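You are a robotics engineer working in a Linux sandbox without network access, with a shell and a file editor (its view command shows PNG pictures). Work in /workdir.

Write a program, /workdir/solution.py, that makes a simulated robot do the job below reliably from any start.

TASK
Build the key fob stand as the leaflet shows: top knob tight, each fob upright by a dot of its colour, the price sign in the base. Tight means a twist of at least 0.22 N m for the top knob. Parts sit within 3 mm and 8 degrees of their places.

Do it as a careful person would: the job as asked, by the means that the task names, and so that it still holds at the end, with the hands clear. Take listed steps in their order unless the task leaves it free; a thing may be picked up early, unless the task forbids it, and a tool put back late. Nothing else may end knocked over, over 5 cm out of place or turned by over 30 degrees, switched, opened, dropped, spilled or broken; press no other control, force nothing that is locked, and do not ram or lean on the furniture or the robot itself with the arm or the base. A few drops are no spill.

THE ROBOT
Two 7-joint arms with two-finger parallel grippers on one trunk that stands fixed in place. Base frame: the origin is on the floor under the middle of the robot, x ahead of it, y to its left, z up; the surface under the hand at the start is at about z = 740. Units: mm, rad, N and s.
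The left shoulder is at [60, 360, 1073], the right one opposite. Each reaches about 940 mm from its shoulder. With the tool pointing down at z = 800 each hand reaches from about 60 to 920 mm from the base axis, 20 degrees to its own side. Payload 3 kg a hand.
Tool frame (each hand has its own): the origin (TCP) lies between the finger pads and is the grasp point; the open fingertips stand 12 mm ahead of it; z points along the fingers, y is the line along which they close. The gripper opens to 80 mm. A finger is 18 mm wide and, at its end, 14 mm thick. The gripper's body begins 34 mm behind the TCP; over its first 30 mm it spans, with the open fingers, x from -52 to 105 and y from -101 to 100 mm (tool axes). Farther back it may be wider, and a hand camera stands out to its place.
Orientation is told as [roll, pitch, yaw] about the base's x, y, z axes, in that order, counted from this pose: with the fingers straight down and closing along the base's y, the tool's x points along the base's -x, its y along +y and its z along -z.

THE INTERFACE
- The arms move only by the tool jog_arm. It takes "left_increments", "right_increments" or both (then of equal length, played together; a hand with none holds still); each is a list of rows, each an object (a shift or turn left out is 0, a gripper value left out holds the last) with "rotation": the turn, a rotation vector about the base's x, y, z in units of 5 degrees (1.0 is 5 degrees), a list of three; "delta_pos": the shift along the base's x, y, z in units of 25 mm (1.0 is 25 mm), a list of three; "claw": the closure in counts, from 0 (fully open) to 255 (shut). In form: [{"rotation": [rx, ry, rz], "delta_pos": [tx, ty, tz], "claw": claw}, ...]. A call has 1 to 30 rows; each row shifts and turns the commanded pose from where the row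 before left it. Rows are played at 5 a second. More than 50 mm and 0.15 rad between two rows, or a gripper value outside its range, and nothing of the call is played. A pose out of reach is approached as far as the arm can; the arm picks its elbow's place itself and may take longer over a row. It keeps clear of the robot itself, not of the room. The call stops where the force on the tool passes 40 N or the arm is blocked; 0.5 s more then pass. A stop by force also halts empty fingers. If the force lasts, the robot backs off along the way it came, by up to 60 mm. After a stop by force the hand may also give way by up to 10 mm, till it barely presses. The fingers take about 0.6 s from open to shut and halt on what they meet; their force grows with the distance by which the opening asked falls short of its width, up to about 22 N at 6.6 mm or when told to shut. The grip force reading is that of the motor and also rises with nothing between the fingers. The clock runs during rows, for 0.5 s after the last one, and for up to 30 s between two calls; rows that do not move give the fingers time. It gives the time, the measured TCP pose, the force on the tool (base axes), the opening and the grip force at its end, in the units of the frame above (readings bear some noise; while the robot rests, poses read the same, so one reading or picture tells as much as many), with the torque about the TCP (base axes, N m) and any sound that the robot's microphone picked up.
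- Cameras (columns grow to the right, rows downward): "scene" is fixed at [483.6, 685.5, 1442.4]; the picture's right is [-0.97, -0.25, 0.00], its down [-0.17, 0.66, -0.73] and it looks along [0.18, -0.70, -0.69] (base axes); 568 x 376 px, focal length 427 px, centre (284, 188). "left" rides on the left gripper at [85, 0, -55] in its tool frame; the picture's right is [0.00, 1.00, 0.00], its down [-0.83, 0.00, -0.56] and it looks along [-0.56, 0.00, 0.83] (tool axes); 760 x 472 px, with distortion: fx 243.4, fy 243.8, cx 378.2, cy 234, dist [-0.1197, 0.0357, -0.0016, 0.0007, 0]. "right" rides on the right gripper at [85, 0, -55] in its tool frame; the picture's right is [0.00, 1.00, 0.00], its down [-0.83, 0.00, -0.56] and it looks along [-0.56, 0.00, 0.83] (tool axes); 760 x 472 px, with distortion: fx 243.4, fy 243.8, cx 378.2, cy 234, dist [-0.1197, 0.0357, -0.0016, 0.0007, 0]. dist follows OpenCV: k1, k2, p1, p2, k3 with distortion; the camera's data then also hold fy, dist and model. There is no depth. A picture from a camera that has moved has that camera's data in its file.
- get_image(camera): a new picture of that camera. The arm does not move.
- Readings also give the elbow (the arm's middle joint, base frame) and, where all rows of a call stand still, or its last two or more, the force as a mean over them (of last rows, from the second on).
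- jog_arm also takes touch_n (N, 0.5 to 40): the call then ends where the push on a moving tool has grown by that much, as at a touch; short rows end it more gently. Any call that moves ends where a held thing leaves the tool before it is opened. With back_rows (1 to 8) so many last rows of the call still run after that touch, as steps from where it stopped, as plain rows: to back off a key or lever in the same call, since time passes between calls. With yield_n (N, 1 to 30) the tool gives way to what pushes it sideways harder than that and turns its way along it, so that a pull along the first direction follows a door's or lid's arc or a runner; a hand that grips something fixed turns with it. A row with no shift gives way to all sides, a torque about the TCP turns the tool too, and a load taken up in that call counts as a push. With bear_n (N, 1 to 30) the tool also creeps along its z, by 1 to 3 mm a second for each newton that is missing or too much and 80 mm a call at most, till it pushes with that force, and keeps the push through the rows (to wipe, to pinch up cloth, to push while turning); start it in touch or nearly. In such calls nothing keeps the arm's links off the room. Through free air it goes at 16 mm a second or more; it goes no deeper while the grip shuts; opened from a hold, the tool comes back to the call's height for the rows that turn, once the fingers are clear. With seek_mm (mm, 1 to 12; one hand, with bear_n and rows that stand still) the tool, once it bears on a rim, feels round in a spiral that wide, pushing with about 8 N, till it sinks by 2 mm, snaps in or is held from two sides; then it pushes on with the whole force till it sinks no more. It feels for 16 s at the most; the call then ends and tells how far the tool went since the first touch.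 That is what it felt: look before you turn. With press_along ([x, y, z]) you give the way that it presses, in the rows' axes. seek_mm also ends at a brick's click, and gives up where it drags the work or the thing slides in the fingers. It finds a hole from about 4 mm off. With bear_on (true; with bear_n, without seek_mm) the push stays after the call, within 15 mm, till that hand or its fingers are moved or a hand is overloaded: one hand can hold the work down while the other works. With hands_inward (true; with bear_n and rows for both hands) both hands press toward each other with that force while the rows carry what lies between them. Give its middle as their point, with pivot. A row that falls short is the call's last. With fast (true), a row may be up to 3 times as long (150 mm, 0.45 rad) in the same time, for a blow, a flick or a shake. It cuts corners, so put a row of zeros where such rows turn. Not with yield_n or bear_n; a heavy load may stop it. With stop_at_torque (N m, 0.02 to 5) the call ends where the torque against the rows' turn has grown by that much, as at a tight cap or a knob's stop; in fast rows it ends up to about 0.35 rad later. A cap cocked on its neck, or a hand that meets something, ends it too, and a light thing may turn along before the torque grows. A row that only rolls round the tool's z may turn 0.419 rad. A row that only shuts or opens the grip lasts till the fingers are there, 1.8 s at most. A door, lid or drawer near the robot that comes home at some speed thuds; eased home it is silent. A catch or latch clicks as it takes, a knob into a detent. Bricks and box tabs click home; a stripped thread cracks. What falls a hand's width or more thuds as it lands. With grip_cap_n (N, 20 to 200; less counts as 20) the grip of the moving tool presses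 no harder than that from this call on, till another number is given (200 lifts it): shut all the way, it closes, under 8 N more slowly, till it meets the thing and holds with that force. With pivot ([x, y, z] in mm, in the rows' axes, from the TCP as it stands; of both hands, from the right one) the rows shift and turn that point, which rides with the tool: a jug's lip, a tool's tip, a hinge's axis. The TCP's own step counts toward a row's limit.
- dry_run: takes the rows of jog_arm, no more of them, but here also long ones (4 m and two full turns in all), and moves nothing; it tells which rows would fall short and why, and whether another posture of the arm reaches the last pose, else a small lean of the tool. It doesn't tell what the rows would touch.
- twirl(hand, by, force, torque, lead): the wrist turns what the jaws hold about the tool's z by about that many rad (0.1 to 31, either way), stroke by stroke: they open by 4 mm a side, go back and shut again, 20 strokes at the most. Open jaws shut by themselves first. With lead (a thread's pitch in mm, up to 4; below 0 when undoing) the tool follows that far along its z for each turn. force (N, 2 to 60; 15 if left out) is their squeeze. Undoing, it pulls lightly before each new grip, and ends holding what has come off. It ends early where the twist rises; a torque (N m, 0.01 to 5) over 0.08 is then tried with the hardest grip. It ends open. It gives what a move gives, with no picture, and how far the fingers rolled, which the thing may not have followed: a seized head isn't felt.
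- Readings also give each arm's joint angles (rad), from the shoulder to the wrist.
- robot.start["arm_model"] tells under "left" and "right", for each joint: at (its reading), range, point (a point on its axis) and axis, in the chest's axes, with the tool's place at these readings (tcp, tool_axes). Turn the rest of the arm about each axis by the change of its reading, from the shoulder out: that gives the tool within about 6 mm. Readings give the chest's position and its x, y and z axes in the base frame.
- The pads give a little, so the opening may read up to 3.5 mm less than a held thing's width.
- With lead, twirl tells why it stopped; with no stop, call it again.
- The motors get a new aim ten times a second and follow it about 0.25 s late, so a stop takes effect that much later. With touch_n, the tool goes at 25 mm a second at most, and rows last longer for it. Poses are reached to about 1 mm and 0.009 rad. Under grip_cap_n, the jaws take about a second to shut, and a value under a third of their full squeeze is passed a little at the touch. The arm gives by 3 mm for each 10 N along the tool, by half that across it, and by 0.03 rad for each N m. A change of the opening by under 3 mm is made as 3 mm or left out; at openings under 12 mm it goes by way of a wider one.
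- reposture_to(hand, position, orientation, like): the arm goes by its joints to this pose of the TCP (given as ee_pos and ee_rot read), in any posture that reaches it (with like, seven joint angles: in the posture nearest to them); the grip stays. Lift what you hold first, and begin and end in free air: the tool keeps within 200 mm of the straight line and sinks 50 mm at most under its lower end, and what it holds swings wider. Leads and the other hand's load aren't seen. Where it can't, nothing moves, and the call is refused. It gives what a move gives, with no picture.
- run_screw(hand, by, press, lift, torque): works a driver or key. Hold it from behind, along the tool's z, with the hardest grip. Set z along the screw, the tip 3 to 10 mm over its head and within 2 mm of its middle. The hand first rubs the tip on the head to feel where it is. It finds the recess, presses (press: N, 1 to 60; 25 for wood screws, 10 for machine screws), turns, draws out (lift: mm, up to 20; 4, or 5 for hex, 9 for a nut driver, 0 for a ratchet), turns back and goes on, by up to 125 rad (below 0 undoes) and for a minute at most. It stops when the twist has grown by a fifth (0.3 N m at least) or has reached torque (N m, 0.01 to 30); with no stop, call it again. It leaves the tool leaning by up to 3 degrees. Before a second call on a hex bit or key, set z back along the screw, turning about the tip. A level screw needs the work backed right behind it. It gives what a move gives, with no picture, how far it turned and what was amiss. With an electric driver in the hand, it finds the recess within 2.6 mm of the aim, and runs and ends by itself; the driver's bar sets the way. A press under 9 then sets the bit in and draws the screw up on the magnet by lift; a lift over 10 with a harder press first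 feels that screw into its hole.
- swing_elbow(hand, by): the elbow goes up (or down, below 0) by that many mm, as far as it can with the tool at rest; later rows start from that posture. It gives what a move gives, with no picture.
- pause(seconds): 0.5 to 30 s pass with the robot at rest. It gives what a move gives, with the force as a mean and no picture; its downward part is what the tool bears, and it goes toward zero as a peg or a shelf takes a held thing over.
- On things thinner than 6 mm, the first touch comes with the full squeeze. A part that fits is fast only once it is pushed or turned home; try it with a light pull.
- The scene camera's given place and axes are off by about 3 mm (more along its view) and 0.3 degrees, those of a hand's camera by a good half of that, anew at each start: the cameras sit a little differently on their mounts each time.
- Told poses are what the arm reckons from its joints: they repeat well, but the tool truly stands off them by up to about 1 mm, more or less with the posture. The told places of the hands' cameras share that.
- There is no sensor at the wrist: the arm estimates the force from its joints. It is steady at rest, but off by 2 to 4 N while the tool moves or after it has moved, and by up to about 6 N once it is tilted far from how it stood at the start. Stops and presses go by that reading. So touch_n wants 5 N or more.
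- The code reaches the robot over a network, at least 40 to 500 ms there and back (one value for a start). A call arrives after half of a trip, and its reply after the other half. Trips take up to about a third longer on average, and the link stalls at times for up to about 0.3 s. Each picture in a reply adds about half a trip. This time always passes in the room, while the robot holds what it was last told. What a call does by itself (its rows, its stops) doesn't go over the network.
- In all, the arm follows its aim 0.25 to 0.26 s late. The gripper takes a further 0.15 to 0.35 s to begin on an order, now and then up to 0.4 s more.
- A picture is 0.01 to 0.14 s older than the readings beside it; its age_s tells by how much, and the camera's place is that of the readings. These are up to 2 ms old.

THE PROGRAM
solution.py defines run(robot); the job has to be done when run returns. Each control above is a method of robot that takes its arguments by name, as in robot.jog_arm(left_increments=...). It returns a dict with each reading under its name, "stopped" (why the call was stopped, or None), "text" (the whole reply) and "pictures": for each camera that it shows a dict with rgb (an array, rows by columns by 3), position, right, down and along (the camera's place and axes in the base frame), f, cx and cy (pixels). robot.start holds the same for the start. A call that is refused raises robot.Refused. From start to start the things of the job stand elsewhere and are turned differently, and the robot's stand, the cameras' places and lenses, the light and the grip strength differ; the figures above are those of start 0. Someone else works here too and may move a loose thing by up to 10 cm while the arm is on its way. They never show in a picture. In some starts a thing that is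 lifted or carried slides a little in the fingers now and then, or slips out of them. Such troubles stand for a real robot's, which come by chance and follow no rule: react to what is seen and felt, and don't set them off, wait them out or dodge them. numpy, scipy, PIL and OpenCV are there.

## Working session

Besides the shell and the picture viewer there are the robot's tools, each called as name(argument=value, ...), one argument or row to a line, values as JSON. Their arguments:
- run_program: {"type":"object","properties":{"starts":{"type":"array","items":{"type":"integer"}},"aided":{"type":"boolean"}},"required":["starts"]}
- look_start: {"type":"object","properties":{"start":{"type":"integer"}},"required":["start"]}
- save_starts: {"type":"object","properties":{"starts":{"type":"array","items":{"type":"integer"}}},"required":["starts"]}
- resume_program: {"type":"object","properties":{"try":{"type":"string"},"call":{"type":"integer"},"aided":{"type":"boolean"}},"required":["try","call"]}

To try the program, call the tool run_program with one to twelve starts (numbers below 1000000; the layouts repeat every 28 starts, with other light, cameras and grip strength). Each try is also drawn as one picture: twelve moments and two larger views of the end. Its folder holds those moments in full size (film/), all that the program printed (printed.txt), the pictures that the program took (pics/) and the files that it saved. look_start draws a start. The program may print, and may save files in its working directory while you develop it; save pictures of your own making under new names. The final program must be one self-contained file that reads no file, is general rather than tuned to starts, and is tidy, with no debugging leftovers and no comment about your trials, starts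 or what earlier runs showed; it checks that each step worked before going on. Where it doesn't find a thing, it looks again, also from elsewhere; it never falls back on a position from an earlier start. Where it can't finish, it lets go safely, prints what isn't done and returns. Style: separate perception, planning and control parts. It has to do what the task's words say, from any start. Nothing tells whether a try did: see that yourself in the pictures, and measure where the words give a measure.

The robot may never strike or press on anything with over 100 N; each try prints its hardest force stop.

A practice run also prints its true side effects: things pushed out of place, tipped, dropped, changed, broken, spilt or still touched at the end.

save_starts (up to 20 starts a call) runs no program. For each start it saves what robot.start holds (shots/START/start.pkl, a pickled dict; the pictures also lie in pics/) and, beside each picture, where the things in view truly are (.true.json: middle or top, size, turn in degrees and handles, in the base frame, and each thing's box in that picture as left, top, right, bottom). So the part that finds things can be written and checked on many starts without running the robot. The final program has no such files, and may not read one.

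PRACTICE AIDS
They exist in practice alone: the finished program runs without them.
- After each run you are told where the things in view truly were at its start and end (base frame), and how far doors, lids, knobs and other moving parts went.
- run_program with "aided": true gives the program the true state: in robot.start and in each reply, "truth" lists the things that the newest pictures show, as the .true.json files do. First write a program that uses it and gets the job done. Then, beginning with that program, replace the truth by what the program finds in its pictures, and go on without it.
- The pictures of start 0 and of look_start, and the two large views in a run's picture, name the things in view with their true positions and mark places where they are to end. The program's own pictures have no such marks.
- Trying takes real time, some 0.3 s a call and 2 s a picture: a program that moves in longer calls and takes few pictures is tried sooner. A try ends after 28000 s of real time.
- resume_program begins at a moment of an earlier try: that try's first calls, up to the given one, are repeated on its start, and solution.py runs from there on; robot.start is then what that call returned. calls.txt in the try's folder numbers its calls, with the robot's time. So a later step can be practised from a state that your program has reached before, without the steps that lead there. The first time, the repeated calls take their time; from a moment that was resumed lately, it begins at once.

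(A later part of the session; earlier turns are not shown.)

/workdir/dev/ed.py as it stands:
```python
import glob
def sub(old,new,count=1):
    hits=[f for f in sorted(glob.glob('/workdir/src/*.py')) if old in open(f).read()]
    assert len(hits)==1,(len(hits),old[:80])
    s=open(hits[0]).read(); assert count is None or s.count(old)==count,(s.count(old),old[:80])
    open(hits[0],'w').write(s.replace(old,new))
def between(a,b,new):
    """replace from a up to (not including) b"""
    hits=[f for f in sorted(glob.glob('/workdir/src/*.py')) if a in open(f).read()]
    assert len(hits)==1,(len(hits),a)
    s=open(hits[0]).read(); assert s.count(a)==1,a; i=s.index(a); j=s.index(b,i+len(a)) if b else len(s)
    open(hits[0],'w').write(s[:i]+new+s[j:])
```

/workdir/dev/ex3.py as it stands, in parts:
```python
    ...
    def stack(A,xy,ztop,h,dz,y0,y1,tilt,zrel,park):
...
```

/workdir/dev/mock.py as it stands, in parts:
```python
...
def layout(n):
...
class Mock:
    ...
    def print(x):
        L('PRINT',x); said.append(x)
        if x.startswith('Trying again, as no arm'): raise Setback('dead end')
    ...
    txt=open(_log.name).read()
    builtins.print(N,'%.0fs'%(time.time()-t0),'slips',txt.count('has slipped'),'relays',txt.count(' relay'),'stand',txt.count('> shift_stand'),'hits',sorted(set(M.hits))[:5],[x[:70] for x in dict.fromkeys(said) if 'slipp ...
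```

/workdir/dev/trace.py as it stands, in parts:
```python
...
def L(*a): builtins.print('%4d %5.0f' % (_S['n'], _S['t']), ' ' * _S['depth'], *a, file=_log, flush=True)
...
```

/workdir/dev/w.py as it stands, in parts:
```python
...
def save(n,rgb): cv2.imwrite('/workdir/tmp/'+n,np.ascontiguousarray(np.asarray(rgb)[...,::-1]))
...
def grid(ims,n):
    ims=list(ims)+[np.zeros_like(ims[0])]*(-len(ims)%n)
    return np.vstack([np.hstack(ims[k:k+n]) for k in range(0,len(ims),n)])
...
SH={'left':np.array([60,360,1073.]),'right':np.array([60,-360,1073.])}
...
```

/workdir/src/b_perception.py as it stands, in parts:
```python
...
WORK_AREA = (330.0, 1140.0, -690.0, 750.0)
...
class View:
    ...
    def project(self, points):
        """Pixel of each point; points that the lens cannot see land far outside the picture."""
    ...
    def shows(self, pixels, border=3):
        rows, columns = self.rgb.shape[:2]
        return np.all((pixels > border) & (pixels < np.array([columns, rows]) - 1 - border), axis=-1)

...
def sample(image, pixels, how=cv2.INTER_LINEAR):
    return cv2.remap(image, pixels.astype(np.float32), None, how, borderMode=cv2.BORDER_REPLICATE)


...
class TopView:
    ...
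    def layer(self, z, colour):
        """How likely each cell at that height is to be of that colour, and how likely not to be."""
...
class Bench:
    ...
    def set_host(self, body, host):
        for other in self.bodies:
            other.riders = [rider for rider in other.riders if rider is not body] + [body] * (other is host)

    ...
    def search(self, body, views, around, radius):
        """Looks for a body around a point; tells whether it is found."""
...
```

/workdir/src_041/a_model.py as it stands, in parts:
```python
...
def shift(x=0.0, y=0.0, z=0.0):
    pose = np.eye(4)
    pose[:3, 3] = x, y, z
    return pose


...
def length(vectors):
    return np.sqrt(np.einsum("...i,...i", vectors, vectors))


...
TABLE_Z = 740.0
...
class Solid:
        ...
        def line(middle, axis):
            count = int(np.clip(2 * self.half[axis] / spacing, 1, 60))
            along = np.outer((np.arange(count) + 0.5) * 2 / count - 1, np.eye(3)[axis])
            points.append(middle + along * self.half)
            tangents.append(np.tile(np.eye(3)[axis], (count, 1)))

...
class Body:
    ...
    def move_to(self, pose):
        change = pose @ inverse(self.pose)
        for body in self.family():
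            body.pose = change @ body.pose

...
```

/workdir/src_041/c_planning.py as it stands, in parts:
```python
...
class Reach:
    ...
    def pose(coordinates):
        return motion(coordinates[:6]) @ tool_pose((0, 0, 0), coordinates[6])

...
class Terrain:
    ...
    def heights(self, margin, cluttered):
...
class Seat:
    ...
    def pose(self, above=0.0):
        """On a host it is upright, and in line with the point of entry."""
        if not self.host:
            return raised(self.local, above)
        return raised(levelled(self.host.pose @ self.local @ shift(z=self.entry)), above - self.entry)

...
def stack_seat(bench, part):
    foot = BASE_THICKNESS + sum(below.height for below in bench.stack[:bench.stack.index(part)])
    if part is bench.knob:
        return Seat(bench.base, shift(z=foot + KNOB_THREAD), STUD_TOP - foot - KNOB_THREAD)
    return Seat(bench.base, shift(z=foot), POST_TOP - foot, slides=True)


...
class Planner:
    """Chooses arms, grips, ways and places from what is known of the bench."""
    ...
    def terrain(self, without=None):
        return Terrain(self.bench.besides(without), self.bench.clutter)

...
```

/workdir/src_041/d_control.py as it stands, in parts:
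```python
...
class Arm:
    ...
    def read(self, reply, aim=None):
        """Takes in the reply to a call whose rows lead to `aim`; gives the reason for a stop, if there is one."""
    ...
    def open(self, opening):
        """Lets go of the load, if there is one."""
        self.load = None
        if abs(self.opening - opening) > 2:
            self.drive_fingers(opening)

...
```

```bash
cd /workdir && for d in runs/0[1-4]*_start*; do [ -f $d/printed.txt ] && grep -q "survey" $d/log.txt 2>/dev/null && grep -q "= survey" $d/log.txt && { s=$(grep -o "[a-z]* *[a-z]* has slipped" $d/printed.txt | sed 's/ has slipped//; s/^ *//; s/^the //' | tr '\n' ','); [ -n "$s" ] && echo -n "${d#runs/}:$s  "; }; done; echo; python3 - <<'EOF'
import glob,re,pickle,numpy as np
seen=set()
for d in sorted(glob.glob('/workdir/runs/0[1-4]*_start*')):
    try: L=open(d+'/log.txt').read().split('\n')
    except: continue
    st=d.split('start')[1]
    for i,l in enumerate(L):
        m=re.search(r'PRINT.* the ([a-z ]+) (is not where it was|has been moved)',l)
        if m and (st,m[1]) not in seen:
            for l2 in L[i:i+40]:
                m2=re.search(r'search '+m[1]+r' pic \d+ \d+ True \[([^\]]*)\]',l2)
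                if m2:
                    seen.add((st,m[1])); p=np.array(m2[1].split(),float)
                    m3=[re.search(r'fit refine '+m[1]+r' pic \d+ \[([^\]]*)\]',x) for x in L[i-3:i]]; m3=[x for x in m3 if x]
                    q=np.array(m3[0][1].split(),float)[:2] if m3 else np.zeros(2)
                    print(st,m[1],q.round(),'->',p[:2].round(),'r %.0f -> %.0f'%(np.hypot(*q),np.hypot(*p[:2])),'sh %.0f'%min(np.hypot(p[0]-60,p[1]-s) for s in (360,-360))); break
EOF
```

```text
012_start28:knob,red fob,  015_start40:orange sleeve,  015_start41:large tier,  015_start47:small tier,small tier,  015_start48:large tier,orange sleeve,  017_start43:red fob,  017_start47:short sleeve,small tier,orange sleeve,  019_start43:orange sleeve,  019_start52:long sleeve,  020_start29:blue fob,  020_start43:blue fob,  020_start47:large tier,  020_start52:red fob,  022_start56:knob,knob,  022_start62:sign,  028_start67:blue fob,blue fob,  028_start78:red fob,red fob,blue fob,blue fob,  031_start81:green fob,  031_start82:small tier,  031_start86:green fob,  041_start101:large tier,  041_start92:small tier,blue fob,  
29 base [748.  65.] -> [766.  82.] r 750 -> 770 sh 758
29 knob [565.  21.] -> [491.  64.] r 566 -> 495 sh 523
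43 blue fob [ 604. -136.] -> [ 605. -136.] r 619 -> 620 sh 589
47 red fob [ 540. -233.] -> [ 540. -233.] r 588 -> 588 sh 496
47 holder [ 684. -382.] -> [ 683. -391.] r 783 -> 787 sh 624
53 long sleeve [481. 492.] -> [467. 418.] r 688 -> 626 sh 411
62 base [676. 119.] -> [672.  96.] r 686 -> 679 sh 667
66 base [875.  60.] -> [893. 127.] r 877 -> 902 sh 865
61 long sleeve [807. 309.] -> [854. 264.] r 864 -> 894 sh 800
62 knob [555. 470.] -> [610. 471.] r 727 -> 770 sh 561
67 blue fob [ 786. -133.] -> [ 755. -203.] r 797 -> 782 sh 712
68 holder [ 675. -419.] -> [ 671. -428.] r 794 -> 796 sh 615
69 orange sleeve [568.   3.] -> [561.  61.] r 568 -> 565 sh 584
73 small tier [ 836. -187.] -> [ 898. -235.] r 857 -> 928 sh 847
79 knob [0. 0.] -> [667. 372.] r 0 -> 764 sh 607
79 orange sleeve [624. 214.] -> [625. 154.] r 659 -> 643 sh 601
80 short sleeve [624. 300.] -> [704. 344.] r 692 -> 783 sh 644
84 orange sleeve [686. 356.] -> [682. 285.] r 773 -> 739 sh 626
87 orange sleeve [0. 0.] -> [548. 163.] r 0 -> 572 sh 526
89 large tier [906. 130.] -> [969. 172.] r 916 -> 984 sh 928
90 knob [0. 0.] -> [553. 469.] r 0 -> 726 sh 505
90 orange sleeve [578.  27.] -> [556.  72.] r 579 -> 560 sh 574
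91 orange sleeve [432. 384.] -> [484. 340.] r 578 -> 592 sh 425
100 small tier [813.  66.] -> [893.  32.] r 816 -> 893 sh 895
92 holder [ 807. -309.] -> [ 804. -318.] r 864 -> 865 sh 745
95 long sleeve [542. 195.] -> [592. 250.] r 576 -> 643 sh 544
```

```bash
cd /workdir && cat > tmp/e1.py <<'EOF'
exec(open('/workdir/dev/ed.py').read())
between('''        self._sights, self._layers = {}, {}
''','''    def layer(self, z, colour):''','''        self._layers = {}

    def sights(self, z):
        """For each picture: the pixel of each cell, its distance, and whether it is in sight."""
        points = np.dstack([self.grid, np.full(self.grid.shape[:2], z)])
        for view in self.views:
            pixels = np.float32(view.project(points))
            seen = view.shows(pixels) & (sample(view.behind_hand, pixels, cv2.INTER_NEAREST) == 0)
            yield view, pixels, np.float32(length(points - view.origin)), seen

''')
EOF
python3 tmp/e1.py; python3 tmp/t.py | head -5; cp tmp/t.py dev/mem.py
cat > tmp/t.py <<'EOF'
__name__='x'
exec(open('/workdir/dev/mock.py').read())
print=builtins.print
ims=[]
for n,xy in [(4,(875,-10)),(5,(950,-252)),(16,(881,-3)),(18,(937,-117)),(21,(939,-260)),(13,(904,-21))]:
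    B=layout(n); P=Planner(B,SH)
    for part in B.stack[:3]: part.move_to(stack_seat(B,part).pose()); B.set_host(part,B.base)
    t=B.stack[3]; old=t.pose[:2,3].copy(); t.move_to(shift(*(np.array(xy)-old))@t.pose)
    T=P.terrain(); H=T.heights(0,True)-TABLE_Z; K=T.heights(0,False)-TABLE_Z
    im=np.dstack([np.clip(H*2+40*(H>0),0,255),np.clip(K*2+40*(K>0),0,255),np.clip(K*2+40*(K>0),0,255)]).astype(np.uint8)
    c=lambda p:(int(p[1]-WORK_AREA[2]),int(p[0]-WORK_AREA[0]))
    cv2.polylines(im,[np.array([c(p) for p in B.table])],True,(0,255,0)); cv2.circle(im,c(old),56,(255,255,0))
    for s in SH.values(): cv2.line(im,c(s),c(xy),(0,128,255))
    x,y=c(xy); ims.append(im[130:760,x-330:x+330][::-1,::-1])
save('a.png',cv2.resize(grid(ims,3),None,fx=.6,fy=.6,interpolation=cv2.INTER_AREA))
EOF
python3 tmp/t.py
```

```text
start 83 82
views 124 125
things 312 303
survey 12 341 269
spot 341 142Traceback (most recent call last):
  File "/workdir/tmp/t.py", line 12, in <module>
    T=P.transfers(p,[stack_seat(B,p)]); mem('transfers')
                                        ~~~^^^^^^^^^^^^^
  File "/workdir/tmp/t.py", line 3, in mem
                ~~~~~^^^^^^^^^^^^^^^^^^^^^^^^^^^^^^^^^^^^^^^^^^^^^^^^^^^^^^^^^^^^^^^^^^^^^^^^^^^^^^^^^^^^^^^^^^^^^^^^^^^^^^^^^^^^^^^^^^^^^^^^^^^^^^^^^^
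BrokenPipeError: [Errno 32] Broken pipe
Exception ignored on flushing sys.stdout:
BrokenPipeError: [Errno 32] Broken pipe
```

View /workdir/tmp/a.png

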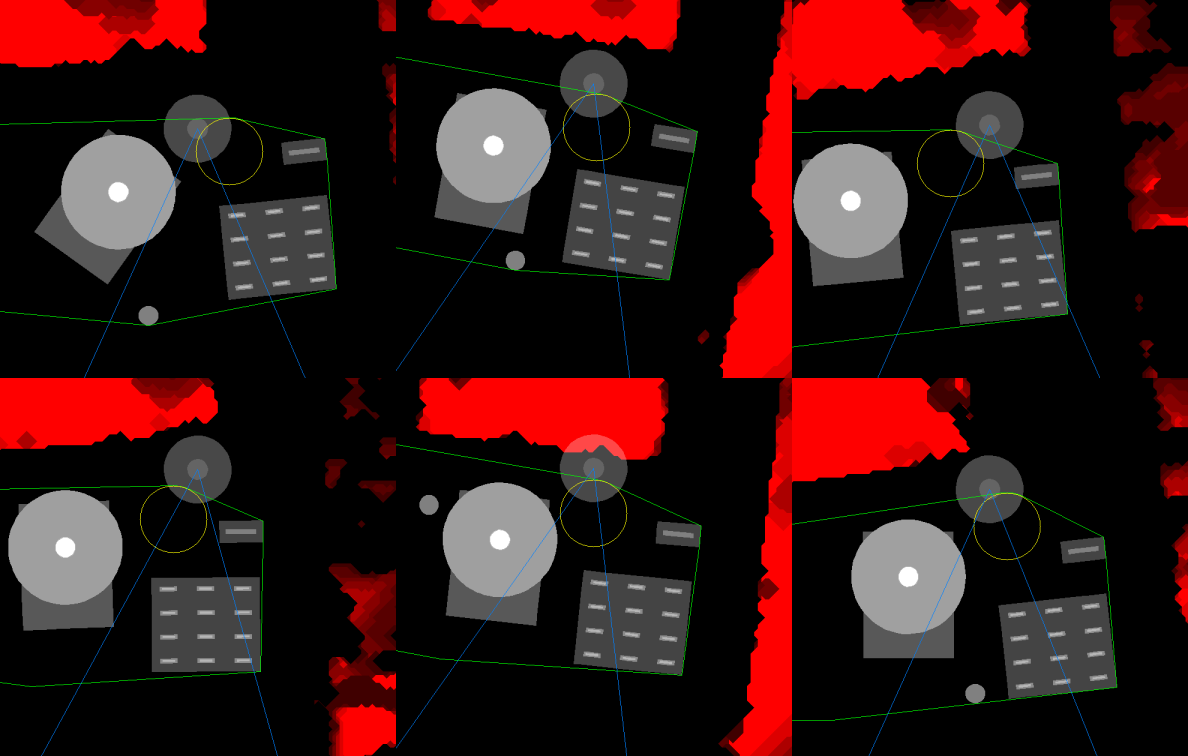

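```bash
cd /workdir && ls && wc -l src/* && cat dev/build.sh && ls runs | tail -5
```

```text
data
dev
pics
runs
runs_mock
shots
solution.py
src
src_028
src_031
src_041
start0
tmp
   376 src/a_model.py
   614 src/b_perception.py
   700 src/c_planning.py
   178 src/d_control.py
   437 src/e_job.py
  2305 total
#!/bin/sh
cd /workdir
if [ "$1" = final ]; then cat src/*.py > solution.py; else cat src/*.py dev/trace.py "$@" > solution.py; fi
python3 -c "import ast;ast.parse(open('solution.py').read())" && wc -l solution.py
mock5
mock6
mock7
mock8
mock9
```

```bash
cd /workdir && cat src/c_planning.py
```

```text
# =============================================================================
# Planning
# =============================================================================

TOOL_DOWN = np.diag([-1.0, 1.0, -1.0, 1.0])
FINGER_ROOM = 14.0      # the fingers open this much wider than what they take
UPRIGHT_REACH = 780.0   # from the shoulder, of an upright tool at the height of the knob
LOOSE_HEIGHT = 66.0     # an empty hand stays this high, as loose parts may have been moved
LIMB_RADIUS = 57.0      # room for the forearm around its middle
TIP_CLEARANCE = 0.5     # of the fingertips over what a thin part lies on
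STAND_MOVE_COST, RELAY_COST, DEAD_END_COST = 30.0, 25.0, 150.0
STAND_LIFT = 12.0
STAND_SWEEP = 165.0     # free radius that the base needs to turn about its post


def tool_pose(position, yaw=0.0, pitch=0.0):
    """With a positive pitch the hand leans so that its camera is on top."""
    return shift(*position) @ turn("z", yaw) @ turn("y", pitch) @ TOOL_DOWN


def tip_depth(pitch):
    """How far the fingertips reach below the TCP."""
    return 12 * abs(np.cos(np.radians(pitch))) + 9 * abs(np.sin(np.radians(pitch)))


def lean_of(poses):
    """The shortest rotation from straight down to the way that the tool points."""
    pointing = poses[..., :3, 2]
    angle = np.arccos(np.clip(-pointing[..., 2:], -1, 1))
    return Rotation.from_rotvec(unit(np.cross(-UP, pointing)) * angle)


def at_least(pose, height):
    return raised(pose, max(height - pose[2, 3], 0))


def excess(value, start, scale):
    return (np.maximum(value - start, 0) / scale) ** 2


def ticks(first, second, spacing, below, above):
    """Evenly spaced values that take in the two given, and go on below and above them."""
    low, high = sorted((first, second))
    return np.r_[low - np.arange(below, 0, -spacing), np.linspace(low, high, int((high - low) / spacing) + 2),
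                 high + np.arange(spacing, above + 1, spacing)]


def cheapest_way(costs, travel_costs, start, end):
    """The cheapest way from cell to cell of a grid; steps along its first two axes cost extra."""
    costs, travel_costs = np.float32(costs), np.float32(travel_costs)
    to_go, news = np.full_like(costs, np.inf), 0.0
    to_go[end] = 0
    while news < to_go[start]:
        in_place = ndimage.minimum_filter(to_go, (1, 1, 3, 3))
        better = costs + np.minimum(in_place, ndimage.minimum_filter(in_place, (3, 3, 1, 1)) + travel_costs)
        news, to_go = better[better < to_go].min(initial=np.inf), np.minimum(to_go, better)
    steps = np.array(sorted(itertools.product((-1, 0, 1), repeat=4), key=np.count_nonzero))
    way = [start]
    while way[-1] != end:
        around = np.clip(way[-1] + steps, 0, np.array(costs.shape) - 1)
        way.append(tuple(around[np.argmin(to_go[tuple(around.T)] + travel_costs[way[-1]] * steps[:, :2].any(1))]))
    return np.array(way)


def thinned(spots, costs, count):
    """The cheapest spots that lie well apart."""
    chosen = []
    for spot in spots[np.argsort(costs)]:
        if len(chosen) < count and all(length(spot - other) > 45 for other in chosen):
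            chosen.append(spot)
    return chosen


class Reach:
    """The posture that an arm takes for a tool pose with its elbow up, and ways between poses."""
    UPPER_ARM, FOREARM, FOREARM_KINK, WRIST_OFFSET, TOOL_LENGTH = 326.6, 392.8, np.radians(12.1), 88.0, 207.0

    def __init__(self, shoulder):
        self.shoulder = shoulder
        self.easy_yaw = -45.0 * np.sign(shoulder[1])

    def posture(self, poses):
        """The strain of each pose (infinite where it is out of reach) and points along the forearm."""
        pointing = poses[:, :3, 2]
        flange = poses[:, :3, 3] - self.TOOL_LENGTH * pointing
        offset = ahead = lean_of(poses).apply(unit((flange - self.shoulder) * (1, 1, 0)))
        for _ in range(6):
            wrist = flange - self.WRIST_OFFSET * offset
            span = wrist - self.shoulder
            stretch = length(span)
            corner = (self.FOREARM ** 2 + stretch ** 2 - self.UPPER_ARM ** 2) / (2 * self.FOREARM * stretch)
            slope = np.arcsin(span[:, 2] / stretch) - np.arccos(np.clip(corner, -1, 1)) - self.FOREARM_KINK
            forearm = np.cos(slope)[:, None] * unit(span * (1, 1, 0)) + np.outer(np.sin(slope), UP)
            aside = forearm - (forearm * pointing).sum(1, keepdims=True) * pointing
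            forward = (unit(aside) * ahead).sum(1)
            offset = unit(offset + unit(np.where(forward > -0.3, 1, -1)[:, None] * aside + 0.15 * ahead))
        camera_side = -poses[:, :3, 0]
        yaw = np.arctan2((np.cross(camera_side, offset) * pointing).sum(1), (camera_side * offset).sum(1))
        roll = np.abs(wrap(np.degrees(yaw) - self.easy_yaw))
        spare = self.UPPER_ARM + self.FOREARM - stretch
        strain = (excess(-spare, -45, 25) + excess(roll, 90, 60)
                  + np.minimum(excess(-length(aside), -0.5, 0.2) + excess(-forward, -0.4, 0.4), 4))
        strain[(spare < 4) | (roll > 155) | (pointing[:, 2] > -0.4)] = np.inf
        inward = np.cross(pointing, offset) * np.sign(self.shoulder[1])     # the forearm bulges to this side
        limb = ([flange] + [wrist - back * forearm for back in range(0, 300, 40)]
                + [wrist - back * forearm + bulge * inward for back, bulge in ((0, 70), (60, 62), (120, 45))])
        return strain, np.stack(limb, 1)

    def coordinates(self, pose):
        """Position, lean and yaw; the yaw is counted so that the wrist's limit lies at its ends."""
        lean = lean_of(pose)
        easy = bearing(pose[:3, 3] - self.shoulder) + self.easy_yaw
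        yaw = bearing(lean.inv().apply(-pose[:3, 0]))
        return np.r_[pose[:3, 3], lean.as_rotvec(degrees=True), easy + wrap(yaw - easy)]

    @staticmethod
    def pose(coordinates):
        return motion(coordinates[:6]) @ tool_pose((0, 0, 0), coordinates[6])

    @staticmethod
    def swing(change):
        return length(change[3:6]) + abs(change[6])

    def between(self, start, end, stride, swing=7.5, eased=False):
        """Poses from one pose to another, at most `stride` mm and `swing` degrees apart."""
        first, change = self.coordinates(start), self.coordinates(end) - self.coordinates(start)
        count = max(length(change[:3]) / stride, self.swing(change) / swing)
        if count < 1e-3:
            return []
        speeds = np.ones(int(np.ceil(count)))
        if eased and count > 0.3:
            speeds = np.r_[0.2, 0.6, speeds[1:], 0.6, 0.2]
        steps = first + np.outer(np.cumsum(speeds) / speeds.sum(), change)
        return [self.pose(step) for step in steps]


class Terrain:
    """A height map of all that stands on the table."""

    def __init__(self, bodies, clutter):
        self.known, self.clutter, self._maps = [], list(clutter), {}
        for body in bodies:
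            for points in (apply(body.pose, solid.surface(8)) for solid in body.solids if not solid.is_mark):
                self.known.append((outline(points), points[:, 2].max()))

    def heights(self, margin, cluttered):
        if (margin, cluttered) not in self._maps:
            heights = np.full(np.diff(WORK_AREA)[::2].astype(int), TABLE_Z, np.float32)
            for corners, top in sorted(self.known + self.clutter * cluttered, key=lambda patch: patch[1]):
                cells = [np.int32(np.round(8 * (corners - WORK_AREA[::2])[:, ::-1]))]
                cv2.fillPoly(heights, cells, float(top), shift=3)
                if margin:
                    cv2.polylines(heights, cells, True, float(top), int(2 * margin), shift=3)
            self._maps[margin, cluttered] = heights
        return self._maps[margin, cluttered]

    def depth(self, points, margin, cluttered=True):
        """How deep each set of points sticks in things that are grown sideways by the margin."""
        heights = self.heights(margin, cluttered)
        rows, columns = (np.clip((points[..., axis] + (0.5 - WORK_AREA[2 * axis])).astype(int), 0, size - 1)
                         for axis, size in enumerate(heights.shape))
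        return (heights[rows, columns] - points[..., 2]).max(-1)


@lru_cache
def hand_points(opening, spacing):
    return make_hand(opening).surface(spacing)


@dataclass(eq=False)
class Seat:
    """A place for a part on its host, or on the table."""
    host: Body
    local: np.ndarray
    entry: float = 0.0      # this far above its seat the part begins to engage
    slides: bool = False    # on the post it may slide the rest of the way by itself
    steady: bool = True     # the part stays there as it is put
    cost: float = 0.0

    def pose(self, above=0.0):
        """On a host it is upright, and in line with the point of entry."""
        if not self.host:
            return raised(self.local, above)
        return raised(levelled(self.host.pose @ self.local @ shift(z=self.entry)), above - self.entry)

    def holds(self, part):
        offset = part.pose[:3, 3] - self.pose()[:3, 3]
        return not part.tipped and length(offset[:2]) < 3 and -KNOB_THREAD - 3 < offset[2] < 3


@dataclass(eq=False)
class Hold:
    """A way for the fingers to hold a part."""
    pose: np.ndarray        # of the tool, in the part's frame
    width: float
    cost: float = 0.0
    final: bool = True      # it serves for setting the part in its seat
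    shallow: bool = False   # the fingertips go down to what the part lies on
    room: float = FINGER_ROOM

    @property
    def opening(self):
        return min(self.width + self.room, 80)


@dataclass
class Transfer:
    """One way for one arm to take a part to a seat."""
    cost: float
    side: str
    part: Body
    hold: Hold
    seat: Seat
    twin: np.ndarray        # the part's turn on its seat
    drop: float = 0.0       # how far above the seat it has to be let go

    @property
    def hides_seat(self):
        return "tier" in self.part.name and bool(self.seat.host)

    def pick_pose(self):
        return self.part.pose @ self.hold.pose

    def place_pose(self):
        return self.seat.pose(self.drop) @ self.twin @ self.hold.pose

    def ready_pose(self):
        """Where the tool holds the part just above its seat."""
        clearance = STUD_TOP - POST_TOP + 10 if self.seat.slides else 15
        return raised(self.place_pose(), self.seat.entry - self.drop + clearance)


class Tipping:
    """A tier pivots about its far edge: while low, with its rim on one finger; while steep, pinched by both."""
    PINCH_ANGLES = (38, 51, 64, 77, 90)

    def __init__(self, tier, heading, finger):
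        self.tier, self.heading, self.finger, self.radius = tier, heading, finger, tier.solids[0].half[0]

    def tier_pose(self, angle, push=12):
        """The finger pushes the tier along a little, so as not to lose it."""
        ground = shift(*self.tier.middle[:2], self.tier.middle[2] - self.tier.height / 2) @ turn("z", self.heading)
        return ground @ shift(-self.radius - push) @ turn("y", -angle) @ shift(self.radius)

    def grip(self, depth, angle=90, opening=DISC_THICKNESS):
        """The rim lies this far up the lower finger, which meets the tier's axis at this angle."""
        return (shift(self.radius) @ turn("y", angle) @ tool_pose((0, 0, 0), -90 * self.finger)
                @ shift(0, -self.finger * opening / 2, depth - 12))

    def low_way(self):
        """From beside the tier to where the fingers can shut on it."""
        flat, low, play = np.degrees(np.arcsin(np.array([7, 19, 16]) / self.radius))
        steep = self.PINCH_ANGLES[0]
        stages = (flat, 23, -10), (flat, 23, 5), (low, 90 - steep, 12), (steep - play, 90 - steep, 12)
        return [self.tier_pose(angle, push) @ self.grip(7, angle + lean, 80) for angle, lean, push in stages]

    def steep_way(self):
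        return [self.tier_pose(angle) @ self.grip(4) for angle in self.PINCH_ANGLES]


def twins(part):
    """The turns after which a part looks the same."""
    spins = [turn("z", angle) for angle in np.arange(0, 360, part.symmetry or 15)]
    return np.array(spins + [spin @ end_for_end(part) for spin in spins] * part.reversible)


def holds_for(part):
    """The holds for a part, leaving out their twins. One that has tipped over needs more of them."""
    width, point = part.grip_width, part.grip_height * UP
    pitches = (-24, -22, -27, -18, -45) if part.flat else (0, 15, 30, 38, 45, -15, -30)
    yaws = (0,) if part.flat else np.arange(0, part.symmetry or 15, 15)
    holds = [Hold(tool_pose(point, yaw, pitch), width, abs(pitch) / 150) for yaw in yaws for pitch in pitches]
    if not part.tipped or len(yaws) > 1:
        return holds
    if not part.reversible:
        holds += [replace(hold, pose=end_for_end(part) @ hold.pose, final=False) for hold in holds]
    half_thickness, side_top = part.solids[0].half[0], part.solids[0].frame[2, 3] + part.solids[0].half[2]

    def standoff(pitch):
        return np.sign(pitch) * max(tip_depth(90 - pitch) + (TIP_CLEARANCE if part.flat else 4) - half_thickness, 0)

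    for pitch, room in itertools.product((-40, *range(-135, -29, 15), *range(30, 136, 15)), (FINGER_ROOM, 6)):
        for height in (side_top - (2 if part.flat else 8), side_top / 2):
            final = -45 <= pitch < 0 and height != side_top / 2
            holds.append(Hold(tool_pose((standoff(pitch), 0, height), 0, pitch), width, 1 + 3 * (room < FINGER_ROOM),
                              final, part.flat, room))
    if part.flat:
        holds += [Hold(tool_pose(point, 0, pitch), width, 0.5, pitch == -35) for pitch in (-35, *range(-90, 91, 30))]
        holds += [Hold(tool_pose(side_top * 0.7 * UP, 90, pitch) @ shift(z=-10), 2 * half_thickness, 6, False)
                  for pitch in range(0, 360, 30)]
    lengthwise = shift(z=part.height / 2) @ turn("x", 90)
    pitches = (*range(-135, -44, 15), *range(45, 136, 15))
    return holds + [Hold(lengthwise @ tool_pose((standoff(pitch), 0, 0), 0, pitch), part.height, 5, False, part.flat)
                    for pitch in pitches if part.flat or abs(pitch) == 90]


def resting_attitudes(part, may_lie):
    """Attitudes in which to set a part down, and whether it stays so. From a steep one it falls flat."""
    headings = np.arange(0, part.symmetry or 1, 15)
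    attitudes = [] if part.flat else [(turn("z", heading), True) for heading in headings]
    if part.flat or may_lie and not part.symmetry:
        slants = [turn("z", 68 * side) if part.flat else turn("y", 20 * side) for side in (0, -1, 1)]
        for heading, slant in itertools.product(range(0, 360, 20), slants):
            attitude = turn("z", heading) @ turn("y", 90) @ slant @ shift(z=-part.height / 2)
            lowest = apply(attitude @ inverse(part.pose), part.surface(4))[:, 2].min()
            attitudes.append((raised(attitude, -lowest), slant is slants[0]))
    return attitudes


def stack_seat(bench, part):
    foot = BASE_THICKNESS + sum(below.height for below in bench.stack[:bench.stack.index(part)])
    if part is bench.knob:
        return Seat(bench.base, shift(z=foot + KNOB_THREAD), STUD_TOP - foot - KNOB_THREAD)
< truncated lines 314-467 >
... for pitch in (0, -20, 20, -30, 35, 45)])
            for side, costs in self.rate(np.array([presses, shift(*pull) @ presses]), 0, terrain).items():
                cost, press = min(zip(costs.max(0), presses), key=lambda one: one[0])
                if then < now and np.isfinite(cost):
                    hold = Hold(inverse(start) @ press, 0, shallow=True, room=0)
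                    found.append((cost + then + length(pull) / 100, side, hold, pull))
        tier.move_to(start)
        return [way[1:] for way in sorted(found, key=lambda way: way[0])]

    def way_back(self, transfer):
        """The transfer that puts the part back where it is now, unless it has tipped over."""
        part, host = transfer.part, self.bench.host_of(transfer.part)
        seat = Seat(host, inverse(host.pose) @ part.pose, self.lift(part) - 6) if host else Seat(None, part.pose)
        return None if part.tipped else replace(transfer, seat=seat, twin=np.eye(4), drop=0.0)

    def way_down(self, side, part, hold):
        """The transfer that sets a held part down on a free spot nearby, in an attitude that suits the hold."""
        as_it_is = shift(*-np.r_[part.middle[:2], part.surface(4)[:, 2].min()]) @ part.pose
        seats = self.table_seats(part, resting_attitudes(part, True) + [(as_it_is, False)])
        if not seats:
            return None
        costs = self.rate_seats(part, hold, seats, self.terrain(part))[0][side]
        transfers = [Transfer(cost + 3 * (not seat.steady) + 2 * (tilt(seat.local) > 6), side, part, hold, seat, twin)
                     for seat, row in zip(seats, costs) for twin, cost in zip(twins(part), row) if np.isfinite(cost)]
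        for transfer in transfers:
            offset, spin = step_between(part.pose @ hold.pose, transfer.place_pose())
            transfer.cost += length(offset) / 150 + length(spin) / 90
        return min(transfers, key=lambda transfer: transfer.cost, default=None)

    def lift(self, part):
        """How far a part has to rise straight up to come free."""
        host = self.bench.host_of(part)
        return 6.0 + (max(Terrain([host], []).depth(part.pose[None, :3, 3], 3), 0) if host else 0.0)

    def headroom(self, side, poses, opening, margin):
        """How far the empty hand could sink from each pose and still keep the margin from all things."""
        terrain, swept = self.terrain(), placed(poses, hand_points(round(opening), 12))
        return -np.max([terrain.depth(swept, margin) + margin - 2, TABLE_Z + LOOSE_HEIGHT - swept[..., 2].min(1),
                        terrain.depth(self.reach[side].posture(poses)[1], 80, False) + 65], 0)

    def route(self, side, start, end, opening):
        """Corners of a way for the empty hand: up, across at the least safe height, and down."""
        way = np.array([start] + self.reach[side].between(start, end, 15, 6))
        height = (way[:, 2, 3] - self.headroom(side, way, opening, 14)).max()
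        return [at_least(start, height), at_least(end, height), end]

    def carry_route(self, transfer, start):
        """Poses, a row apart, that keep the part low and over bare table, where a fall does least harm."""
        part, reach, terrain = transfer.part, self.reach[transfer.side], self.terrain(transfer.part)
        first, last = reach.coordinates(start), reach.coordinates(transfer.ready_pose())
        xs, ys = (ticks(first[axis], last[axis], 20, 160, 160) for axis in (0, 1))
        zs = ticks(first[2], last[2], 15, 0, 210)
        attitudes = np.linspace(first[3:], last[3:], int(reach.swing(last - first) / 8) + 2)
        spots = np.stack(np.meshgrid(xs, ys, zs[0], indexing="ij"), -1).reshape(-1, 3)
        hand = hand_points(round(transfer.hold.width), 12)
        load = apply(inverse(part.pose @ transfer.hold.pose), part.surface(12))
        costs = []
        for attitude in (reach.pose(np.r_[0, 0, 0, angles]) for angles in attitudes):
            poses = np.array([attitude] * len(spots))
            poses[:, :3, 3] = spots
            strain, limb = reach.posture(poses)
            swept = placed(poses, np.vstack([hand - 4 * attitude[2, :3], load]))
            tight = np.maximum(terrain.depth(swept, 6, False) + 2,
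                               terrain.depth(limb, LIMB_RADIUS, False) + LIMB_RADIUS)
            easy = np.maximum(terrain.depth(swept, 25), terrain.depth(limb, 80, False) + 60)
            easy += np.clip(5 + easy / 5, 4, 12)
            costs.append(np.minimum(strain / 30, 300)[:, None]
                         + 300 * (zs - zs[0] < tight[:, None]) + 15 * (zs - zs[0] < easy[:, None]))
        falls = np.maximum(zs - first[2] + apply(start, load)[:, 2].min() - TABLE_Z, 0)
        costs = (np.array(costs) * (1 + falls / 300)).transpose(1, 2, 0).reshape(len(xs), len(ys), len(zs), -1)
        harm = self.harm(spots, terrain, part.solids[0].half[0]).reshape(len(xs), len(ys))
        risk = np.dstack([(0.5 + fall / 60) * (0.1 + ndimage.gaussian_filter(harm, 1.3 + fall / 80, mode="nearest"))
                          for fall in falls])[..., None].repeat(len(attitudes), 3)
        cells = [(*(np.abs(values - value).argmin() for values, value in zip((xs, ys, zs), end)), index)
                 for end, index in ((first, 0), (last, len(attitudes) - 1))]
        # A part that falls while it travels sideways is likelier to tip over; a flat one tips anyway.
        x, y, z, attitude = cheapest_way(costs + risk * (0.7 if part.flat else 0.15),
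                                         risk * (0.3 if part.flat else 0.85), *cells).T
        way = np.vstack([np.c_[xs[x], ys[y], zs[z], attitudes[attitude]], last])
        return [reach.pose(step) for step in ndimage.convolve1d(way, (0.25, 0.5, 0.25), 0, mode="nearest")]

    def harm(self, spots, terrain, radius):
        """How bad it is if a thing of that radius falls on each spot."""
        heights = terrain.depth(spots[:, None] * (1, 1, 0), round(radius) + 8) - TABLE_Z
        beyond = -np.array([cv2.pointPolygonTest(self.bench.table, tuple(spot[:2]), True) for spot in spots])
        return 0.25 * (heights > 0) + 1.0 * (heights > BASE_THICKNESS + 3) + np.clip((beyond - 10) / 15, 0, 4)

    def hover(self, pose, opening):
        """The lowest pose straight above this one at which the hand is clear of everything."""
        overlap = self.terrain().depth(placed(pose[None], hand_points(opening, 6)), 12, False)[0]
        return raised(pose, np.clip(overlap + 8, 25, 70))

    def viewpoint(self, side, target, aside=0.0, back=110.0, above=120.0):
        """A pose from which that hand's camera looks down on the target; for a far one the hand leans."""
        reach = self.reach[side]
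        frame = shift(*target) @ turn("z", bearing(target - reach.shoulder))
        leans = np.arange(0, 46, 5)
        poses = np.array([frame @ turn("y", -lean) @ turn("z", aside) @ tool_pose((-back, 0, above)) for lean in leans])
        for _ in range(2):
            poses[:, 2, 3] -= np.minimum(self.headroom(side, poses, 80, 25), 0)
        return poses[np.argmin(reach.posture(poses)[0] + leans / 8)]

    def rack_side(self):
        return min(self.reach, key=lambda side: length(self.reach[side].shoulder - self.bench.rack.middle))

    def knob_in_reach(self):
        post = self.bench.base.middle
        return any(length((post - reach.shoulder)[:2]) < UPRIGHT_REACH for reach in self.reach.values())

    def knob_grip(self, turn_by=0.0, spot=None):
        """The arm, and its hold on the stand, for turning the knob clockwise by that much, here and at the spot."""
        base, knob = self.bench.base, self.bench.knob
        point = apply(knob.pose, knob.grip_height * UP)
        spots = np.array([point[:2], point[:2] if spot is None else spot])
        side = min(self.reach, key=lambda one: (one != self.rack_side())
                   + max(length(spots - self.reach[one].shoulder[:2]).max(), UPRIGHT_REACH - 20))
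        reach = self.reach[side]
        pose = tool_pose(point, bearing(point - reach.shoulder) + reach.easy_yaw + turn_by / 2)
        return side, Hold(inverse(levelled(base.pose)) @ pose, knob.grip_width)

    def post_grips(self, goal):
        """Arms and grips for carrying the base to the goal by its post, the best first."""
        base = self.bench.base
        grips = np.array([tool_pose(base.grip_height * UP, yaw, pitch)
                          for yaw in range(0, 360, 90) for pitch in range(-45, 50, 15)])
        terrain = Terrain([body for body in self.bench.bodies if body is not base], self.bench.clutter)
        here, there = (self.rate(pose @ grips, 28, terrain) for pose in (base.pose, goal))
        rated = [(cost, side, grip) for side in here for cost, grip in zip(here[side] + there[side], grips)]
        return [(side, grip) for cost, side, grip in sorted(rated, key=lambda one: one[0]) if np.isfinite(cost)]

    def free_spots(self, spots, terrain, room, inset):
        """Which spots have this free radius and lie this far within the table."""
        inside = np.array([cv2.pointPolygonTest(self.bench.table, tuple(spot), True) for spot in spots])
        return (inside > inset) & (terrain.depth(np.c_[spots, np.full(len(spots), TABLE_Z)][:, None], room) <= 0)

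    def table_seats(self, part, attitudes):
        """Free places for the part on the table; roomy ones that both arms reach are best."""
        terrain, radius = self.terrain(part), round(max(part.solids[0].half[0], part.height / 2))
        spots = np.mgrid[slice(*WORK_AREA[:2], 10), slice(*WORK_AREA[2:], 10)].reshape(2, -1).T
        spots = spots[self.free_spots(spots, terrain, radius + 15, radius)]
        costs = np.max([length(spots - reach.shoulder[:2]) for reach in self.reach.values()], 0)
        for room in (75, 110):
            costs -= 60 * self.free_spots(spots, terrain, room, 40)
        return [Seat(None, shift(*spot, TABLE_Z) @ attitude, steady=steady)
                for spot in thinned(spots, costs, 8) for attitude, steady in attitudes]

    def stand_spots(self, room):
        """Spots for the post that have this free radius and a free way to them, the handiest first."""
        base, terrain = self.bench.base, self.terrain(self.bench.base)
        here = base.pose[:2, 3]
        spots = here + np.mgrid[-250:251:10, -300:301:10].reshape(2, -1).T
        inset = min(110, cv2.pointPolygonTest(self.bench.table, tuple(here), True) - 1)
        spots = spots[self.free_spots(spots, terrain, room, inset)]
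        ways = np.array([shift(*(spot - here)) for spot in spots]).reshape(-1, 4, 4)
        points = np.vstack([body.surface(12) for body in base.family() if body.pose[2, 3] < TABLE_Z + 50])
        free = terrain.depth(placed(ways, points), 10) < 4
        for share in np.linspace(0.1, 0.9, 9):
            free &= terrain.depth(placed(np.eye(4) + share * (ways - np.eye(4)), points), 3) < 4
        spots = spots[free]
        distances = {side: length(spots - reach.shoulder[:2]) for side, reach in self.reach.items()}
        costs = (2 * excess(np.minimum(*distances.values()), UPRIGHT_REACH - 28, 25) + length(spots - here) / 150
                 + excess(distances[self.rack_side()], 700, 120))
        return thinned(spots, costs, 24)

    def assembly_cost(self, parts):
        """What it would take to put these parts on the post where it stands now."""
        starts, total = [part.pose for part in parts], 0.0
        for part in parts:
            seat = stack_seat(self.bench, part)
            costs = [transfer.cost for transfer in self.transfers(part, [seat])]
            total += min(costs or [RELAY_COST + self.pick_cost(part), DEAD_END_COST])
            part.move_to(seat.pose())
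        for part, start in zip(parts, starts):
            part.move_to(start)
        return total + (not self.knob_in_reach()) * (10 if len(parts) > 2 else 2 * DEAD_END_COST)

    def better_spot(self, parts):
        """A spot to which the base should go before these parts are put on its post, or None."""
        base, start = self.bench.base, self.bench.base.pose
        easy = any(transfer.cost < 5 for transfer in self.transfers(parts[0], [stack_seat(self.bench, parts[0])]))
        if len(parts) < 2 or easy and (len(parts) > 2 or self.knob_in_reach()):
            return None
        best, least = None, self.assembly_cost(parts) - 2
        for count, spot in enumerate(self.stand_spots(0)):
            if count >= 8 and least < DEAD_END_COST - 2:
                break
            base.move_to(shift(*(spot - start[:2, 3])) @ start)
            cost = self.assembly_cost(parts)
            if cost < least and self.post_grips(start):
                best, least = spot, cost
        base.move_to(start)
        return best

    def stand_goal(self, part, groups):
        """A pose for the stand at which this part, and most of those after it, can go to their seats; or None."""
        base, start = self.bench.base, self.bench.base.pose
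        heading, spots = bearing(start[:3, 0]), self.stand_spots(STAND_SWEEP)
        goals = [(spot, self.stand_turn(spot, groups)) for spot in spots[:1] if not part.tipped]
        goals += [(spot, angle) for spot in spots[:3] for angle in range(0, 286, 40)]
        goals += [(spot, 0) for spot in self.stand_spots(0)]
        best, least = None, self.outlook(part, groups[0]) - 1
        for spot, angle in goals:
            base.move_to(shift(*spot, TABLE_Z) @ turn("z", heading - angle))
            cost = self.outlook(part, groups[0])
            if cost < least:
                best, least = base.pose, cost
                if cost < STAND_MOVE_COST and not part.tipped:
                    break
        base.move_to(start)
        return best

    def stand_turn(self, spot, groups):
        """The clockwise turn at that spot that brings most of the next seats within easy reach."""
        base = self.bench.base
        side = self.rack_side()
        start, grip, best = base.pose, tool_pose(self.bench.fobs[0].grip_height * UP, 180, -24), []
        for angle in range(0, 286, 15):
            base.move_to(shift(*spot, TABLE_Z) @ turn("z", bearing(start[:3, 0]) - angle))
            terrain, gain = self.terrain(), -angle / 720
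            for seats in groups:
                places = [seat.pose()[:3, 3] for seat in seats]
                poses = np.array([shift(*place) @ turn("z", bearing(place - base.middle)) @ grip for place in places])
                strain, limb = self.reach[side].posture(poses)
                easy = (strain < 4.5) & (terrain.depth(limb, LIMB_RADIUS, False) < -LIMB_RADIUS - 2)
                easy &= np.isfinite(self.reach[side].posture(shift(*12 * unit(base.middle - self.reach[side].shoulder))
                                                             @ poses)[0])
                gain += (1 - strain[easy] / 20).sum()
                if not easy.all():
                    break
            best.append((gain, angle))
        base.move_to(start)
        return max(best)[1]
```

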